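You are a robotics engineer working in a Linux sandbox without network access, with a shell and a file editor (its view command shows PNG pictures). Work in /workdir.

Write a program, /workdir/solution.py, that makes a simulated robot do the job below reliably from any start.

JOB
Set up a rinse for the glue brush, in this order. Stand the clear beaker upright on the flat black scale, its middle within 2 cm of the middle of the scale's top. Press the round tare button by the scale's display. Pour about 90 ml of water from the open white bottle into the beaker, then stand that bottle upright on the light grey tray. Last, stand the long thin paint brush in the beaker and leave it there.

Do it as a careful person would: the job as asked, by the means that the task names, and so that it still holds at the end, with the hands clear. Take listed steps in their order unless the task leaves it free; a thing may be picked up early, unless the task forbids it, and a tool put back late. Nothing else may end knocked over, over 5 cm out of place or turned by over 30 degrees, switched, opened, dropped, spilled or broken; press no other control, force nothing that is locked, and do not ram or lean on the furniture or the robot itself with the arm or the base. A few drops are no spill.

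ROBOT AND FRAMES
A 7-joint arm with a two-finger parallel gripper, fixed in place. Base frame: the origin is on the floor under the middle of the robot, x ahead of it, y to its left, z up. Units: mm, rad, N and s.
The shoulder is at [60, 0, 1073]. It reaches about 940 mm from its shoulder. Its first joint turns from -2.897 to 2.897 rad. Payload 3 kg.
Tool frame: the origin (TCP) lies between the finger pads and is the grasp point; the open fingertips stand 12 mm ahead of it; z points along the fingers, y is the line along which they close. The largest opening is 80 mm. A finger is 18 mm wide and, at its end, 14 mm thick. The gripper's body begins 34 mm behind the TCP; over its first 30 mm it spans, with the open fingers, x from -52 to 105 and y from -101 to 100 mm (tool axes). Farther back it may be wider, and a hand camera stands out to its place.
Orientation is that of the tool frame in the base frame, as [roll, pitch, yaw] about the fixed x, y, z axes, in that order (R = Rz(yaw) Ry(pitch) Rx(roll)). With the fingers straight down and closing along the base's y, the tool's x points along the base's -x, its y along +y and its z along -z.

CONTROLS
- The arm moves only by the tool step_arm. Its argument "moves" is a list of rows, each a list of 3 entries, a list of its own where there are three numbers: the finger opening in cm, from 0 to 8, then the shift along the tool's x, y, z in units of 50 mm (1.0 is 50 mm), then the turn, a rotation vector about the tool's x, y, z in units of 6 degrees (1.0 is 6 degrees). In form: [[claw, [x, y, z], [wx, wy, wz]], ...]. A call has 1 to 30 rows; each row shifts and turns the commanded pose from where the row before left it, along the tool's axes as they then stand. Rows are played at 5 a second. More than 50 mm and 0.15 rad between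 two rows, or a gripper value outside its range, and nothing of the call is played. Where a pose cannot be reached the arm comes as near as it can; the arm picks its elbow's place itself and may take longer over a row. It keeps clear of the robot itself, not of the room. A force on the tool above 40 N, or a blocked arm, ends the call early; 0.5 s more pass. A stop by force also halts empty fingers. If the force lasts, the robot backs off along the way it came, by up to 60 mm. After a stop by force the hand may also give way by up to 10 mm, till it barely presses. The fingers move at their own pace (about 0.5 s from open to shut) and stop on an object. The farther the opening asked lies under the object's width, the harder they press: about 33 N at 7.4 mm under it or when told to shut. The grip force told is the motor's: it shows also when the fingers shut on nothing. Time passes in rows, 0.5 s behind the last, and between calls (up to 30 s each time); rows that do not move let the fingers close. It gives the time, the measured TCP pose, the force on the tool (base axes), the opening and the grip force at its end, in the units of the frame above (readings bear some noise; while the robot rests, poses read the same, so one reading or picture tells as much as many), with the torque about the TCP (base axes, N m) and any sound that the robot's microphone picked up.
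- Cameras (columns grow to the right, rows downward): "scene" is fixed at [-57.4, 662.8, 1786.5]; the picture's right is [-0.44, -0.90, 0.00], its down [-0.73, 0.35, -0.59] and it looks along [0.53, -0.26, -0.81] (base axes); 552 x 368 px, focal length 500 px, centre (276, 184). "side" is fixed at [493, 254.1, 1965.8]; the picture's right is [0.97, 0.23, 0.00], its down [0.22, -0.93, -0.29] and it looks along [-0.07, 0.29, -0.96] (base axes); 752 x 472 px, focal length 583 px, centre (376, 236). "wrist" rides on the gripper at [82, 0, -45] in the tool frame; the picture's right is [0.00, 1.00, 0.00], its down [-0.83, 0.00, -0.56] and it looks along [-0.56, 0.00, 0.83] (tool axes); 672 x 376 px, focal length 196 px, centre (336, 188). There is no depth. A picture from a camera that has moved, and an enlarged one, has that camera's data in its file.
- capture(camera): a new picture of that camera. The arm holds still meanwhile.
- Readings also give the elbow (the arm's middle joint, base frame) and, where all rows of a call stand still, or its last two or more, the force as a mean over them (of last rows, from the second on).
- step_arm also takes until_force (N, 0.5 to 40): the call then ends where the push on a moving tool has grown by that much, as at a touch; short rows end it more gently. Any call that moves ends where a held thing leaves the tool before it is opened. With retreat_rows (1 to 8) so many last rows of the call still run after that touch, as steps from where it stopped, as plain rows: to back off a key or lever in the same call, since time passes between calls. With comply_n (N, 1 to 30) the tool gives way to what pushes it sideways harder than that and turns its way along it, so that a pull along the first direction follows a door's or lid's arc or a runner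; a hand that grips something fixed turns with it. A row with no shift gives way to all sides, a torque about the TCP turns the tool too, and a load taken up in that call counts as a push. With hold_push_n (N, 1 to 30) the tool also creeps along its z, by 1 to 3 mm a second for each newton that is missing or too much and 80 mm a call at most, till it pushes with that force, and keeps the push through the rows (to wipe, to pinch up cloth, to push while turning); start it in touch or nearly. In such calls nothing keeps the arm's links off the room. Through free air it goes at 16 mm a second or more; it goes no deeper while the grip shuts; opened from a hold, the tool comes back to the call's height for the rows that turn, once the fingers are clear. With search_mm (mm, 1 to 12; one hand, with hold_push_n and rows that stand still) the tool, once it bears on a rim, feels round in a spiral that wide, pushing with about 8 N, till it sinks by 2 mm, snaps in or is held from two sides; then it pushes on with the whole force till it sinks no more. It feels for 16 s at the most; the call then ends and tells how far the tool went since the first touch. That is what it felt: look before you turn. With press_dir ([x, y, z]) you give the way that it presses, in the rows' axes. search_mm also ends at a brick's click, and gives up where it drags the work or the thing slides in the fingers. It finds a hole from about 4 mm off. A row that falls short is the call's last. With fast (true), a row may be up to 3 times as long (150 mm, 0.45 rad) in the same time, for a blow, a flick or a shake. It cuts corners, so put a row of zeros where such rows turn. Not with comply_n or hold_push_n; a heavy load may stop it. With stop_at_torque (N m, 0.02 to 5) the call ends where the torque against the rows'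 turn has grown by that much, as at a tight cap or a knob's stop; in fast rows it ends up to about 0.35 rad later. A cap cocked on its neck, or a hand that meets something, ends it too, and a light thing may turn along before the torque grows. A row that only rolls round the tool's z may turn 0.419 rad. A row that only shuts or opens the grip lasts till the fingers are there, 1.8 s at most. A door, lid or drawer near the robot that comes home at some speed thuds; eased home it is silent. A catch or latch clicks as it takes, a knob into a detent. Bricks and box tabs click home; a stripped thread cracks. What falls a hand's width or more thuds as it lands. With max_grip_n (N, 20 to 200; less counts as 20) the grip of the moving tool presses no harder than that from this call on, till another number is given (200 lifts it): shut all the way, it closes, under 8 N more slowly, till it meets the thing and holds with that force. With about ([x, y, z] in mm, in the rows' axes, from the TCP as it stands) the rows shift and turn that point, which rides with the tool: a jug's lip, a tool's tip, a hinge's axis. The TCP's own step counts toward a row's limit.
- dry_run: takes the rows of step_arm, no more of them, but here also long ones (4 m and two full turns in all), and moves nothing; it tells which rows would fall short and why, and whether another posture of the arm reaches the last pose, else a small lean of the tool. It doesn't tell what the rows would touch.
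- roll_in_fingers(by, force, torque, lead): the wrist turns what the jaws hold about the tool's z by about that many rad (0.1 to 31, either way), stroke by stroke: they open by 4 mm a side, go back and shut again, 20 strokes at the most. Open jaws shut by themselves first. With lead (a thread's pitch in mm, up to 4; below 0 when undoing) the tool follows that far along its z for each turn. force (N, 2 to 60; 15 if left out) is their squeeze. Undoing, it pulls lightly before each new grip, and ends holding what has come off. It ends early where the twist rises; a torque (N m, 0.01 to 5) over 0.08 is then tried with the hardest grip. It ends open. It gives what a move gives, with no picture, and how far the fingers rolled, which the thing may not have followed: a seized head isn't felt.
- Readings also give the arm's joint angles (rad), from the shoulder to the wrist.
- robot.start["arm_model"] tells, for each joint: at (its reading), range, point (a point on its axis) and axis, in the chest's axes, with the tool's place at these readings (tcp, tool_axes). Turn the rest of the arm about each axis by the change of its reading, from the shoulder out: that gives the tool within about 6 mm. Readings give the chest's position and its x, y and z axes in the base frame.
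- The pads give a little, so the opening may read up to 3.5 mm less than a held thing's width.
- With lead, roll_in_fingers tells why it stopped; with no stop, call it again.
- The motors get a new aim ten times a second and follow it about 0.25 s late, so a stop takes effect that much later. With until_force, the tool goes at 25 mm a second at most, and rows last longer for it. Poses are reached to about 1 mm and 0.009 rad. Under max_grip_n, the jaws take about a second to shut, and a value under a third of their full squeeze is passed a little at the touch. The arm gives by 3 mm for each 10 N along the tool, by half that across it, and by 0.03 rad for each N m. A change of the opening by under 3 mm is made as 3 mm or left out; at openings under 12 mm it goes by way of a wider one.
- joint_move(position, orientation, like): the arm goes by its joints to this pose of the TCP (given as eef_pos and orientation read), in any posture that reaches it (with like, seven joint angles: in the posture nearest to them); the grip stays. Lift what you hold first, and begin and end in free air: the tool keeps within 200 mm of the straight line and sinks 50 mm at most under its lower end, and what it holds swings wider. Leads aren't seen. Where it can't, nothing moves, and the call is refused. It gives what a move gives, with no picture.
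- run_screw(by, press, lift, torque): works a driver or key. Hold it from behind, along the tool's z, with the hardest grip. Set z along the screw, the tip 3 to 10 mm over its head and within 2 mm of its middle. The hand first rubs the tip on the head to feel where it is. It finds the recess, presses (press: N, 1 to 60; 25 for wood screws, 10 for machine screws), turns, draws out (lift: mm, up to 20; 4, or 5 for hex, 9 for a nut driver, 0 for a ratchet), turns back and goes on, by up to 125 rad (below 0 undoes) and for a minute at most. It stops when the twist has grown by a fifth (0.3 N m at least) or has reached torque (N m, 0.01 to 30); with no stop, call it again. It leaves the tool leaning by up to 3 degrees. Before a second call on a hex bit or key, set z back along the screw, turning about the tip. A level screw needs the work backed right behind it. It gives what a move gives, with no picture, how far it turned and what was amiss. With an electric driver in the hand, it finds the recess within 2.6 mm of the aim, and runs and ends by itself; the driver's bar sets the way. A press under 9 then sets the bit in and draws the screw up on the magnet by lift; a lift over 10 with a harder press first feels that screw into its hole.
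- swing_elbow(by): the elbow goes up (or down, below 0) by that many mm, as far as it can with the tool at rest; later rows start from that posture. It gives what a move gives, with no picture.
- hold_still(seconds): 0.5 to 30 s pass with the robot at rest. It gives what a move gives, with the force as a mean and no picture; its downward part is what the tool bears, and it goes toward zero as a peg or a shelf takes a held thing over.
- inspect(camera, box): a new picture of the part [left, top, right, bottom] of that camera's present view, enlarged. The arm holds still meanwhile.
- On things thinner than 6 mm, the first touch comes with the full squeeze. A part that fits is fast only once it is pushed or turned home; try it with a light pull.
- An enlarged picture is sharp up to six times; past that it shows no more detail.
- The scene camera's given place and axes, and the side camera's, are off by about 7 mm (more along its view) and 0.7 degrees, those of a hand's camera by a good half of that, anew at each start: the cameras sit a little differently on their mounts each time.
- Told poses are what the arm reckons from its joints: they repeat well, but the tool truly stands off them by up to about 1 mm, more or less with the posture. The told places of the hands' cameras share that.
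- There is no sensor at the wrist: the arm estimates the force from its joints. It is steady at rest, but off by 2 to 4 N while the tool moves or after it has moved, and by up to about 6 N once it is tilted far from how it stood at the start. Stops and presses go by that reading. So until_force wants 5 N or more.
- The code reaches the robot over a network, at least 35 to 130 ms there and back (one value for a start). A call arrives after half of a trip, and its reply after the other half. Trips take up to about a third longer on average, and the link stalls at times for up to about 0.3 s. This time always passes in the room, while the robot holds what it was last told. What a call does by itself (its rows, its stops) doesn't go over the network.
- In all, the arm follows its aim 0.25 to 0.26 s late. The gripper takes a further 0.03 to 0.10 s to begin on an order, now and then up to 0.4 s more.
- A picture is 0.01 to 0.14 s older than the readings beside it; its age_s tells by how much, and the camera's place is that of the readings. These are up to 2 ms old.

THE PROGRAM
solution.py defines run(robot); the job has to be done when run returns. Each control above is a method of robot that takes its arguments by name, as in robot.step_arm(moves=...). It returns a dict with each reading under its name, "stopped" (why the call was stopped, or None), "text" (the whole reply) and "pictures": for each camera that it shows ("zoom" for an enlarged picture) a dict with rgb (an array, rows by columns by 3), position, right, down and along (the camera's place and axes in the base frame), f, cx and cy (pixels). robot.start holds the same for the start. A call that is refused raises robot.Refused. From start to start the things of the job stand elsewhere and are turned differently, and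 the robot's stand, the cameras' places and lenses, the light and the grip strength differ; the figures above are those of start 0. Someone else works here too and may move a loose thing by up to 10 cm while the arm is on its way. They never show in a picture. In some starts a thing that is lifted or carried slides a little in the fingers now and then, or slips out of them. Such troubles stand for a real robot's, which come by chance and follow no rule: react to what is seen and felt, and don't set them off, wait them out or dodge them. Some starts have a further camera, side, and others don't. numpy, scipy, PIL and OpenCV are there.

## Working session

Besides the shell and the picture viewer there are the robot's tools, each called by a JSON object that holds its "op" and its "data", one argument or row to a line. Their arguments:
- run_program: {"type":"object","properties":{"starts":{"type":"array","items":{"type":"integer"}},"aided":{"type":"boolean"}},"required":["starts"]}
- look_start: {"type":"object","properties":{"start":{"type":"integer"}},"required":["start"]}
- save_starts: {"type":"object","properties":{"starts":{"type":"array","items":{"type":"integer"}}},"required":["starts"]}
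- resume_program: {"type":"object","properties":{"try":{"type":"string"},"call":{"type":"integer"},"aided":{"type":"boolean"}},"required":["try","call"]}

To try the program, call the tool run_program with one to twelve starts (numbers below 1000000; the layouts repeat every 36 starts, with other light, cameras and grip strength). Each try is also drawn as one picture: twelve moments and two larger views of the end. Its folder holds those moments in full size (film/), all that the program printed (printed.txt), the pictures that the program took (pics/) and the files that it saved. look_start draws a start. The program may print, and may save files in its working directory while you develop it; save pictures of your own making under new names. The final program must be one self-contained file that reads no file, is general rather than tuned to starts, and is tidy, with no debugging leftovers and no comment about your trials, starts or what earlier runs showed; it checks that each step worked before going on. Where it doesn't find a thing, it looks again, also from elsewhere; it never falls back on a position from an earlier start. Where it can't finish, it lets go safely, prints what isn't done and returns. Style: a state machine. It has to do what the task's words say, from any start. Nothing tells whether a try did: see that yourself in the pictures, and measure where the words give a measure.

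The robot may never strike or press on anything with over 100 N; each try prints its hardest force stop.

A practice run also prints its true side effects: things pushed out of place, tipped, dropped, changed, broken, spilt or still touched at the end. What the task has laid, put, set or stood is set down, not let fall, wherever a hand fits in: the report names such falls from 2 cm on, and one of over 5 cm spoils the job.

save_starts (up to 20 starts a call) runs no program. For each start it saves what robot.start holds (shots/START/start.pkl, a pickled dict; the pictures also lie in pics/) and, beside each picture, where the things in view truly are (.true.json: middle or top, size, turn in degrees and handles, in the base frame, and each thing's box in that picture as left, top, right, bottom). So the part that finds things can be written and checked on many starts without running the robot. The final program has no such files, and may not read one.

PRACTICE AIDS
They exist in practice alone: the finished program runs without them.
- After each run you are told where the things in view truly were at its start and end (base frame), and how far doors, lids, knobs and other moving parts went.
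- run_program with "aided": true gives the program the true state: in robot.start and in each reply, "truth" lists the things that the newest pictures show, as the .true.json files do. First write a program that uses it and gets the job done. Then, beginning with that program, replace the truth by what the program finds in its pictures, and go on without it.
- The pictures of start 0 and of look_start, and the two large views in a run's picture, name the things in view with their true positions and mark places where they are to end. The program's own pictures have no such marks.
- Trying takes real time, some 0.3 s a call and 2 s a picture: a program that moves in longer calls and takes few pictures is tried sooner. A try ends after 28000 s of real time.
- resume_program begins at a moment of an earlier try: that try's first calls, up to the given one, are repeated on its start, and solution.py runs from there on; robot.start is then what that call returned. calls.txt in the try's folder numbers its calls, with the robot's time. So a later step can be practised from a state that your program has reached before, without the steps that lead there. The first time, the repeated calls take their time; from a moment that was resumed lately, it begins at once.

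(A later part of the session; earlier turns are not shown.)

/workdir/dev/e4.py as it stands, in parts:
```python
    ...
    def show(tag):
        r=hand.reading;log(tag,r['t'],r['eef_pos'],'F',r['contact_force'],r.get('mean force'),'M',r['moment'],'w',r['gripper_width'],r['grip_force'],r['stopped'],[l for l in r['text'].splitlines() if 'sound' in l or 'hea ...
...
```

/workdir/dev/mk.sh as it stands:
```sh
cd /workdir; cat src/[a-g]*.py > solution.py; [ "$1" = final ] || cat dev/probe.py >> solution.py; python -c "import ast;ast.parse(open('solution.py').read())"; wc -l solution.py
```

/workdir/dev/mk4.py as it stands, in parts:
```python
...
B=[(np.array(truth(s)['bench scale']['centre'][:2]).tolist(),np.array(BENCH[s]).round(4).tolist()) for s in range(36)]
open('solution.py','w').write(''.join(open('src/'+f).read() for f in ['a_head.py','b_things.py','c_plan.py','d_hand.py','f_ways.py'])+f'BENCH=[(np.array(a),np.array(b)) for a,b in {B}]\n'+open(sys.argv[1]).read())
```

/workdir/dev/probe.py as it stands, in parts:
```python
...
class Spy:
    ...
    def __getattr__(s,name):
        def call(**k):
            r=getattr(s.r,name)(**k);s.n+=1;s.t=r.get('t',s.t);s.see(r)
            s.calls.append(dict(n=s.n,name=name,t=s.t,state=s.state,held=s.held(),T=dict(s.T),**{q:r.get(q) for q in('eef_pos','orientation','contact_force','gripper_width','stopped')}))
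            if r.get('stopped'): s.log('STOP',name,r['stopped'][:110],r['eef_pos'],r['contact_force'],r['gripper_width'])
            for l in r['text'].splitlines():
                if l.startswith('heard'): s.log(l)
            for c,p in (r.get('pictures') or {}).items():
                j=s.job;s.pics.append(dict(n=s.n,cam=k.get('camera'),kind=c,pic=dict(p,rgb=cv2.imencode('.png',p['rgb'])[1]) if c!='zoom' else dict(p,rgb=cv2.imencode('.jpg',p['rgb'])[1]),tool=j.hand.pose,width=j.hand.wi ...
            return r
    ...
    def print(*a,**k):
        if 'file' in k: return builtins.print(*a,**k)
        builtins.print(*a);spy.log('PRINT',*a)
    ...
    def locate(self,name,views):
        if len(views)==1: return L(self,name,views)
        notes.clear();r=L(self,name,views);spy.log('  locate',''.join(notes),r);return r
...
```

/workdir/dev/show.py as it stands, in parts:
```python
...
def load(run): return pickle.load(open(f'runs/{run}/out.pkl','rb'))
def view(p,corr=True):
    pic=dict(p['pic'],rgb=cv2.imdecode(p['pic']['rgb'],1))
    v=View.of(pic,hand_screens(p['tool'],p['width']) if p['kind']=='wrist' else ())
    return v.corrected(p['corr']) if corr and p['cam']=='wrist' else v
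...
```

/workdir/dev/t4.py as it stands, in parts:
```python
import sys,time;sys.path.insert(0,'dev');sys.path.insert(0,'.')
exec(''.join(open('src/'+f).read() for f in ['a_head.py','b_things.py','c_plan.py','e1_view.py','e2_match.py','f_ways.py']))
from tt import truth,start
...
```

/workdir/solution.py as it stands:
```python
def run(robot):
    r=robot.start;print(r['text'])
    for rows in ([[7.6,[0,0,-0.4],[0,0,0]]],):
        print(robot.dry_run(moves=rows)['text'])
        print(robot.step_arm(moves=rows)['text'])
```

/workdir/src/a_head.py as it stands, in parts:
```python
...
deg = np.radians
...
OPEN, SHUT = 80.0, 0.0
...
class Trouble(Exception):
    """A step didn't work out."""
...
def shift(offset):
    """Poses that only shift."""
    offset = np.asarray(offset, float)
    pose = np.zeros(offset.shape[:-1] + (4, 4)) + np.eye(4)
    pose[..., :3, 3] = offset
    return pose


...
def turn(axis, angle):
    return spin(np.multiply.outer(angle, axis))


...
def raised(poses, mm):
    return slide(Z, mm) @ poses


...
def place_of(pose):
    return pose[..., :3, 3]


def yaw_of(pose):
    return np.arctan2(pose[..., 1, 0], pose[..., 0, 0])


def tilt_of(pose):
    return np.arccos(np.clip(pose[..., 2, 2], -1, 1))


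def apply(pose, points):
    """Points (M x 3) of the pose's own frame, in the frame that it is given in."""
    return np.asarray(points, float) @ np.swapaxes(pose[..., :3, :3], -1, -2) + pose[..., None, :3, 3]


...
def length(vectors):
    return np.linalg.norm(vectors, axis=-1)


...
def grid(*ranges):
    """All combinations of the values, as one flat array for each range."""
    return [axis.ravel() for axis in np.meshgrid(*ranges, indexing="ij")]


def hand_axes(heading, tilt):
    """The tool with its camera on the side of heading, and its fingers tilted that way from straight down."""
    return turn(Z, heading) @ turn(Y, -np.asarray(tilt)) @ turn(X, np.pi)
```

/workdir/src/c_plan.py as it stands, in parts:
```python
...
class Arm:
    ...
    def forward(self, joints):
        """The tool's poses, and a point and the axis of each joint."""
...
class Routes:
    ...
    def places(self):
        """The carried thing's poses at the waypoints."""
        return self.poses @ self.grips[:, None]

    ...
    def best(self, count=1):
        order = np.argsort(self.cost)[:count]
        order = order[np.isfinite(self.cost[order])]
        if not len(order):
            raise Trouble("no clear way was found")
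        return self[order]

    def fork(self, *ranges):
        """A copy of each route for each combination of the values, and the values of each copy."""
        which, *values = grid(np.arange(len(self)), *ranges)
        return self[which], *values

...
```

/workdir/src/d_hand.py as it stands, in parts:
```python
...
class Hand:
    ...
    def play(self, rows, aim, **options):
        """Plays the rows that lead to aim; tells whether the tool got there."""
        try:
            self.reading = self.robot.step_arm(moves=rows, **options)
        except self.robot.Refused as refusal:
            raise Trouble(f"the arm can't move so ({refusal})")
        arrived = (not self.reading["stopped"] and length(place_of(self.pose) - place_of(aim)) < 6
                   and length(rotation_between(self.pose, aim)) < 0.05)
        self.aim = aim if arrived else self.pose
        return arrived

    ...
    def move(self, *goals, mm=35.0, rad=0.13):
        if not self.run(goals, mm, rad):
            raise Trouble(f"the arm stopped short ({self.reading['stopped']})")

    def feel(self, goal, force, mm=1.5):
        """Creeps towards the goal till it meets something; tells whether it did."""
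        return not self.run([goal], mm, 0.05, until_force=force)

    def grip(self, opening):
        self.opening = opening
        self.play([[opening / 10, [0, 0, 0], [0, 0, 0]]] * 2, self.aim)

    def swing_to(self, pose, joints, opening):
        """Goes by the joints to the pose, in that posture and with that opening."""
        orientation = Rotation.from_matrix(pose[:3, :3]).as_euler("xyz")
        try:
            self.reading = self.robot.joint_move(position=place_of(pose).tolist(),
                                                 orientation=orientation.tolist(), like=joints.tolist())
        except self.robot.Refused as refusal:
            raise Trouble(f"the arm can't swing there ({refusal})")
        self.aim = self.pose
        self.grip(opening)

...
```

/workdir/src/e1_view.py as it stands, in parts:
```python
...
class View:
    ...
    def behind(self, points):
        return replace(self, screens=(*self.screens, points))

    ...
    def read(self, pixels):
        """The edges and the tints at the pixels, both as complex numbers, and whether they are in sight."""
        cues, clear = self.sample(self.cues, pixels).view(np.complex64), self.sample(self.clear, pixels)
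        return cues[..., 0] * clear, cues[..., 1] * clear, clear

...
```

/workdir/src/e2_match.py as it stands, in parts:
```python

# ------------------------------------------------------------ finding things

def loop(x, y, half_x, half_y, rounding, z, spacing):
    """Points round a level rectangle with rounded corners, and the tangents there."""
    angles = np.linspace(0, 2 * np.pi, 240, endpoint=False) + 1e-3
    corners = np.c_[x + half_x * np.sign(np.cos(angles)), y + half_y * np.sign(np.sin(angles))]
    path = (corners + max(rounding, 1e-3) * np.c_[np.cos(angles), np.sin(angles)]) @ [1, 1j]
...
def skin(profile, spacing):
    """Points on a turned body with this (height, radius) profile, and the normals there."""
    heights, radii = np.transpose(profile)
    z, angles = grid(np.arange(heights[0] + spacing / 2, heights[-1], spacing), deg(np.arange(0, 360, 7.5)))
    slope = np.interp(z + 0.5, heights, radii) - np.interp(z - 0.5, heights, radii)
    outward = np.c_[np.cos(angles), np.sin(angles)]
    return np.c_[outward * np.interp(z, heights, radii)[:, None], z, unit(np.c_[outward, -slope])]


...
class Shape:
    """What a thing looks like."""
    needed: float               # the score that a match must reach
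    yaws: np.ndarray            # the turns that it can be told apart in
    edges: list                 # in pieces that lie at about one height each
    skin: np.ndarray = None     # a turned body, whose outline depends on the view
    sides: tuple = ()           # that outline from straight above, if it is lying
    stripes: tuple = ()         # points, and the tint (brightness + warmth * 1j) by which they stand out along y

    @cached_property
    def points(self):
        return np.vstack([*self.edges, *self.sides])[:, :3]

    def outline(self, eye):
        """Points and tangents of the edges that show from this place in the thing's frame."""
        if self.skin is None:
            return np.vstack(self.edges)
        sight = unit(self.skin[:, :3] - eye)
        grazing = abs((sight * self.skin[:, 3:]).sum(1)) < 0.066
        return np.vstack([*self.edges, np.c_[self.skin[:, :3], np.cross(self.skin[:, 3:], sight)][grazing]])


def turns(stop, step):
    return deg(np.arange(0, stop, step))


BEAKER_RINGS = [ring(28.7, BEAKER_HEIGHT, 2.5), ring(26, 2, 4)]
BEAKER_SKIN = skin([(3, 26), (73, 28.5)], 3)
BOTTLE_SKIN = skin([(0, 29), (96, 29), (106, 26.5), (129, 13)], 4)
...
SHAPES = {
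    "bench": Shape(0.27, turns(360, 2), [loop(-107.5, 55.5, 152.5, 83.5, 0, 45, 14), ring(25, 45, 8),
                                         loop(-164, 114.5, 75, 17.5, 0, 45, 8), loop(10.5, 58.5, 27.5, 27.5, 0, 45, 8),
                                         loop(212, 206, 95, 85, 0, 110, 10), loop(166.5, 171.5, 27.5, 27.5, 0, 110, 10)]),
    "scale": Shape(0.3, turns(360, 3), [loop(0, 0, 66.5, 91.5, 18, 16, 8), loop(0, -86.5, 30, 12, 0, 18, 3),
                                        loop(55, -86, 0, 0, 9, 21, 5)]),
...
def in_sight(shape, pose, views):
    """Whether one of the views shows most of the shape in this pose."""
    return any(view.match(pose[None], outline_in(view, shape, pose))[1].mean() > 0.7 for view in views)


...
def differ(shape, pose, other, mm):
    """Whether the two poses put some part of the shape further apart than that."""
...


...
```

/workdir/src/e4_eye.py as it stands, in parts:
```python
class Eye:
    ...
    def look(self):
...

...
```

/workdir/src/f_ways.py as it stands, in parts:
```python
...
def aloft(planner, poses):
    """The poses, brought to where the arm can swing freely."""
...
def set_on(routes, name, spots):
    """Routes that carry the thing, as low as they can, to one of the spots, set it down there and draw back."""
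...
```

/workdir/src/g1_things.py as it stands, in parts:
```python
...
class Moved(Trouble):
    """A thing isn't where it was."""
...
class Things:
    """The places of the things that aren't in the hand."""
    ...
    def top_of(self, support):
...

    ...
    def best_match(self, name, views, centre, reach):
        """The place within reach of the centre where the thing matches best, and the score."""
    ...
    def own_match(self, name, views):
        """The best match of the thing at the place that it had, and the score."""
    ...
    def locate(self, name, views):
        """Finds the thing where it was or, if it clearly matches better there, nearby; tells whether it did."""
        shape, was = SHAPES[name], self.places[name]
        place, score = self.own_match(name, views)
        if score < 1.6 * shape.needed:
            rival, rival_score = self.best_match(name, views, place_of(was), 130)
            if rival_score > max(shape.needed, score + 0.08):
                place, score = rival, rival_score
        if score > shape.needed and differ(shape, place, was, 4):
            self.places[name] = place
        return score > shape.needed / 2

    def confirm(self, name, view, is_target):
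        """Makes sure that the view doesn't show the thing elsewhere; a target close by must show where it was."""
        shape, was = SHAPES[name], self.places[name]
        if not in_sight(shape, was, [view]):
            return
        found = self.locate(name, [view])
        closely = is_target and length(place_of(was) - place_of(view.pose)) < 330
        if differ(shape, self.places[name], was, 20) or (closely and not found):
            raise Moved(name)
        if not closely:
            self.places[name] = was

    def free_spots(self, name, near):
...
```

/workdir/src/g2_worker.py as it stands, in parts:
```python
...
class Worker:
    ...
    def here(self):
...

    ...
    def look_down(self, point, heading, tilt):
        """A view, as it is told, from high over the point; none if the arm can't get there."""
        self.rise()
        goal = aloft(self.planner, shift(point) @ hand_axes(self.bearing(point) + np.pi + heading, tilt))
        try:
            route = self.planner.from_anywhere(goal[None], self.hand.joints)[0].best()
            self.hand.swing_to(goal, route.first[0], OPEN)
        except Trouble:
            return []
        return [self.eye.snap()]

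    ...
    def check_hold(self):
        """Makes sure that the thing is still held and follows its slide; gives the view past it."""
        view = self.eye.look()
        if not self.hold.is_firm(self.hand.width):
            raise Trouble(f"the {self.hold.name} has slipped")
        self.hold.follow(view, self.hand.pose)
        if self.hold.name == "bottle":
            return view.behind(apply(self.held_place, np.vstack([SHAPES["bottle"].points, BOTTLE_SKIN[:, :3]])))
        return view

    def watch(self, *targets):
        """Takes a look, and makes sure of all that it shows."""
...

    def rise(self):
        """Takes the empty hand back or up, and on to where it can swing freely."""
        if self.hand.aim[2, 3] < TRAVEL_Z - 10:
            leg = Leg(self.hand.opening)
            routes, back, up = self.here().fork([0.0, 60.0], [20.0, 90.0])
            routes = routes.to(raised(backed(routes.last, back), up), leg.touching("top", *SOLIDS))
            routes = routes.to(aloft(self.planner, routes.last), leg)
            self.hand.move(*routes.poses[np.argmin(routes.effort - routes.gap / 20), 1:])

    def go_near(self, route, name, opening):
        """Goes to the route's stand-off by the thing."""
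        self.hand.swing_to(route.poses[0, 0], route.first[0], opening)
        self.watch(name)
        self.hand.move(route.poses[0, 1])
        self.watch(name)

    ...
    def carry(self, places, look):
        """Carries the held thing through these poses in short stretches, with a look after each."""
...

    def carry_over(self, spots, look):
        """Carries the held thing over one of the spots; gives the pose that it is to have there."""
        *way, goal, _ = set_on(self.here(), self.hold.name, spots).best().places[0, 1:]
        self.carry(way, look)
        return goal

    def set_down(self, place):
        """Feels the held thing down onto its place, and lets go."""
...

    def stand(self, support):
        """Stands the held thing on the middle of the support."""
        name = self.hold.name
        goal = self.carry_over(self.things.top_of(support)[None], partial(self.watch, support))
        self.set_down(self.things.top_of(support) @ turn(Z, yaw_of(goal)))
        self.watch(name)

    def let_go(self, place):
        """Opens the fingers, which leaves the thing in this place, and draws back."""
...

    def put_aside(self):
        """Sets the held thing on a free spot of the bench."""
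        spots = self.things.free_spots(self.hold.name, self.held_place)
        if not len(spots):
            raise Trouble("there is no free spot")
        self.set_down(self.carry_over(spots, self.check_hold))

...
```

```bash
cd /workdir; cat > dev/ed.py <<'E'
def sub(p,a,b):
    p='/workdir/'+p if p.startswith('dev') else '/workdir/src/'+p
    s=open(p).read();assert s.count(a)==1,(p,a,s.count(a));open(p,'w').write(s.replace(a,b))
E
python - <<'E'
exec(open('dev/ed.py').read())
sub('e2_match.py','''        grazing = abs((sight * self.skin[:, 3:]).sum(1)) < 0.066
''','''        slant = (sight * self.skin[:, 3:]).sum(1).reshape(-1, SKIN_POINTS)
        slant = slant + np.roll(slant, 1, 1)
        grazing = (slant * np.roll(slant, -1, 1) < 0).ravel()
''')
sub('e2_match.py','''    z, angles = grid(np.arange(heights[0] + spacing / 2, heights[-1], spacing), deg(np.arange(0, 360, 7.5)))
''','''    z, angles = grid(np.arange(heights[0] + spacing / 2, heights[-1], spacing), turns(360, 360 / SKIN_POINTS))
''')
sub('e2_match.py','''def turns(stop, step):
    return deg(np.arange(0, stop, step))


''','')
sub('a_head.py','''def hand_axes(''','''def turns(stop, step):
    return deg(np.arange(0, stop, step))


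def hand_axes(''')
sub('e2_match.py','''# ------------------------------------------------------------ finding things

''','''# ------------------------------------------------------------ finding things

SKIN_POINTS = 48    # round a turned body


''')
sub('e2_match.py','''    def outline(self, eye):''','''    @cached_property
    def hull(self):
        return np.vstack([self.points, self.skin[:, :3]])

    def outline(self, eye):''')
sub('g2_worker.py','''        if self.hold.name == "bottle":
            return view.behind(apply(self.held_place, np.vstack([SHAPES["bottle"].points, BOTTLE_SKIN[:, :3]])))
        return view
''','''        return view.behind(apply(self.held_place, SHAPES[self.hold.name].hull))
''')
sub('g2_worker.py','''routes, back, up = self.here().fork([0.0, 60.0], [20.0, 90.0])''','''routes, back, up = self.here().fork([0.0, 60.0], [0.0, 40.0, 90.0])''')
sub('g2_worker.py','''            self.hand.move(*routes.poses[np.argmin(routes.effort - routes.gap / 20), 1:])
''','''            poses = routes.poses[np.lexsort((-routes.gap, np.isinf(routes.effort), routes.cost))[0]]
            if not self.hand.run(poses[1:], 35, 0.13):
                if self.hand.reading["stopped"]:
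                    raise Trouble("the hand met something on its way up")
                self.swing(aloft(self.planner, self.hand.aim), self.hand.joints)

    def swing(self, pose, joints, splits=2):
        """Goes by the joints to the pose, in that posture; where the arm finds no way, by way of half way there."""
        if self.hand.swing_to(pose, joints):
            return
        if not splits:
            raise Trouble("the arm finds no way there")
        half = (self.hand.joints + joints) / 2
        self.swing(raised(self.planner.arm.forward(half[None])[0][0], 20), half, splits - 1)
        self.swing(pose, joints, splits - 1)
''')
sub('g2_worker.py','''            self.hand.swing_to(goal, route.first[0], OPEN)
        except Trouble:
            return []
''','''            self.swing(goal, route.first[0])
        except Trouble:
            return []
        self.hand.grip(OPEN)
''')
sub('g2_worker.py','''        self.hand.swing_to(route.poses[0, 0], route.first[0], opening)
''','''        self.swing(route.poses[0, 0], route.first[0])
        self.hand.grip(opening)
''')
sub('g2_worker.py','''        self.set_down(self.things.top_of(support) @ turn(Z, yaw_of(goal)))
        self.watch(name)
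''','''        self.set_down(goal)
        if not self.things.locate(name, [self.eye.look()]):
            raise Moved(name)
''')
sub('g2_worker.py','''        goal = self.carry_over(self.things.top_of(support)[None], partial(self.watch, support))
        self.set_down(goal)
''','''        self.set_down(self.things.top_of(support)[None], partial(self.watch, support))
''')
s=open('src/g2_worker.py').read();a=s.index('    def carry_over');b=s.index('    def stand(')
s=s[:a]+'''    def set_down(self, spots, look):
        """Carries the held thing over one of the spots, feels it down there and lets go."""
        name = self.hold.name
        *way, place, _ = set_on(self.here(), name, spots).best().places[0, 1:]
        self.carry([*way, raised(place, 15)], look)
        if not self.hand.feel(raised(place, -12) @ inv(self.hold.grip), 6):
            raise Trouble(f"the {name} met nothing to stand on")
        self.let_go(place if name == "brush" else shift(place_of(place)))

'''+s[b:];open('src/g2_worker.py','w').write(s)
sub('g2_worker.py','self.set_down(self.carry_over(spots, self.check_hold))','self.set_down(spots, self.check_hold)')
sub('d_hand.py','''    def swing_to(self, pose, joints, opening):
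        """Goes by the joints to the pose, in that posture and with that opening."""''','''    def swing_to(self, pose, joints):
        """Goes by the joints to the pose, in that posture; tells whether the arm found a way."""''')
sub('d_hand.py','''        except self.robot.Refused as refusal:
            raise Trouble(f"the arm can't swing there ({refusal})")
        self.aim = self.pose
        self.grip(opening)
''','''        except self.robot.Refused:
            return False
        self.aim = self.pose
        return True
''')
sub('g1_things.py','''        found = self.locate(name, [view])
        closely = is_target and length(place_of(was) - place_of(view.pose)) < 330
        if differ(shape, self.places[name], was, 20) or (closely and not found):
            raise Moved(name)
        if not closely:
            self.places[name] = was
''','''        found = self.locate(name, [view])
        closely = is_target and length(place_of(was) - place_of(view.pose)) < 330
        if differ(shape, self.places[name], was, 14 if closely else 30) or (closely and not found):
            raise Moved(name)
        self.places[name] = was
''')
sub('dev/probe.py',"'gripper_width','stopped')","'gripper_width','stopped','joint angles','text')")
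E
cat > dev/v15.py <<'E'
"""false alarms of confirm on recorded pictures, against true places; and misses when the belief is displaced"""
exec(open('dev/show.py').read())
import collections
rng=np.random.default_rng(0);S=collections.defaultdict(list);alarms=[];miss=collections.Counter();tot=collections.Counter()
for run in sys.argv[1:]:
    for p in load(run):
        if p['kind']!='wrist' or p['state'] in('survey','recover','check') or len(p['places'])<5: continue
        if p['state']=='pour' and p['held'] and tilt_of(p['tool']@p['grip'])>0.95: continue
        v=view(p)
        if p['held']: v=v.behind(apply(p['tool']@p['grip'],SHAPES[p['held']].hull))
        P={k:T for k,T in p['places'].items() if k!=p['held']}
        for k in('beaker','bottle'):
            if k in P: P[k]=shift(place_of(P[k]))
        for k in P:
            if k=='bench' or tilt_of(P[k])>.5 or length(place_of(P[k])[:2]-p['T'][k]['centre'][:2])>6 or not in_sight(SHAPES[k],P[k],[v]): continue
            th=Things();th.places=dict(P);own=th.own_match(k,[v])[1];near=length(place_of(P[k])-place_of(v.pose))<330
            S[k,near].append(own)
            try: th.confirm(k,v,True)
            except Moved: alarms.append((run,p['n'],p['state'],k,near,round(own,2),round(th.best_match(k,[v],place_of(P[k]),130)[1],2),place_of(th.places[k])-place_of(P[k])))
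            if near and rng.random()<.3:
                a=rng.uniform(0,6.3);d=rng.uniform(20,100);th.places=dict(P);th.places[k]=shift([d*np.cos(a),d*np.sin(a),0])@P[k]
                if in_sight(SHAPES[k],th.places[k],[v]):
                    tot[k]+=1
                    try: th.confirm(k,v,True);miss[k]+=1;print('miss',run,p['n'],k,round(d),round(own,2),round(th.own_match(k,[v])[1],2))
                    except Moved: pass
for k,x in sorted(S.items()): print(k,len(x),np.percentile(x,[0,2,10,50]).round(2)*100)
for a in alarms: print(a)
print(miss,tot)
E
export OMP_NUM_THREADS=1 OPENBLAS_NUM_THREADS=1; (python dev/v15.py 016_start1 016_start4 015_start2 015_start7 > dev/p0.txt & python dev/v15.py 016_start21 016_start32 015_start10 015_start11 015_start4 014_start6 > dev/p1.txt; wait); cat dev/p0.txt dev/p1.txt
```

```text
miss 015_start2 141 tray 20 0.22 0.16
miss 015_start7 415 tray 28 0.21 0.18
('beaker', np.False_) 25 [31. 31. 32. 39.]
('beaker', np.True_) 67 [14. 19. 26. 38.]
('bottle', np.False_) 22 [39. 41. 47. 57.]
('bottle', np.True_) 29 [23. 27. 36. 44.]
('brush', np.False_) 16 [21. 21. 22. 25.]
('brush', np.True_) 51 [17. 17. 18. 27.]
('scale', np.False_) 41 [55. 57. 59. 64.]
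('scale', np.True_) 67 [55. 57. 61. 68.]
('tray', np.False_) 38 [18. 20. 23. 33.]
('tray', np.True_) 46 [21. 22. 23. 28.]
('016_start1', 315, 'place_brush', 'tray', np.False_, np.float64(0.28), np.float64(0.37), array([-113.8,   75.8,    0. ]))
('016_start1', 317, 'place_brush', 'tray', np.False_, np.float64(0.26), np.float64(0.39), array([-117.2,   78.8,    0. ]))
('016_start1', 321, 'place_brush', 'tray', np.False_, np.float64(0.23), np.float64(0.34), array([-102.8,   76.8,    0. ]))
Counter({'tray': 2}) Counter({'scale': 15, 'beaker': 15, 'brush': 11, 'tray': 9, 'bottle': 7})
('beaker', np.False_) 11 [31. 31. 32. 37.]
('beaker', np.True_) 57 [16. 21. 26. 34.]
('bottle', np.False_) 13 [44. 45. 47. 50.]
('bottle', np.True_) 27 [24. 24. 32. 41.]
('brush', np.False_) 29 [ 1.  7. 19. 28.]
('brush', np.True_) 37 [12. 14. 20. 28.]
('scale', np.False_) 17 [58. 58. 58. 61.]
('scale', np.True_) 49 [53. 54. 57. 64.]
('tray', np.False_) 37 [18. 19. 21. 38.]
('tray', np.True_) 36 [19. 19. 22. 31.]
Counter() Counter({'scale': 11, 'beaker': 7, 'bottle': 7, 'brush': 7, 'tray': 6})
```

```bash
cd /workdir; python - <<'E'
exec(open('dev/ed.py').read())
sub('g1_things.py','''        found = self.locate(name, [view])
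        closely = is_target and length(place_of(was) - place_of(view.pose)) < 330
        if differ(shape, self.places[name], was, 14 if closely else 30) or (closely and not found):
            raise Moved(name)
        self.places[name] = was
''','''        closely = is_target and length(place_of(was) - place_of(view.pose)) < 330
        if closely or self.own_match(name, [view])[1] < 0.7 * shape.needed:
            found = self.locate(name, [view])
            if differ(shape, self.places[name], was, 14 if closely else 30) or (closely and not found):
                raise Moved(name)
            self.places[name] = was
''')
sub('g1_things.py',"rival_score > max(shape.needed, score + 0.08)","rival_score > max(shape.needed, 1.6 * score)")
E
sh dev/mk.sh; python -c "import solution"
```

```text
1723 solution.py
```

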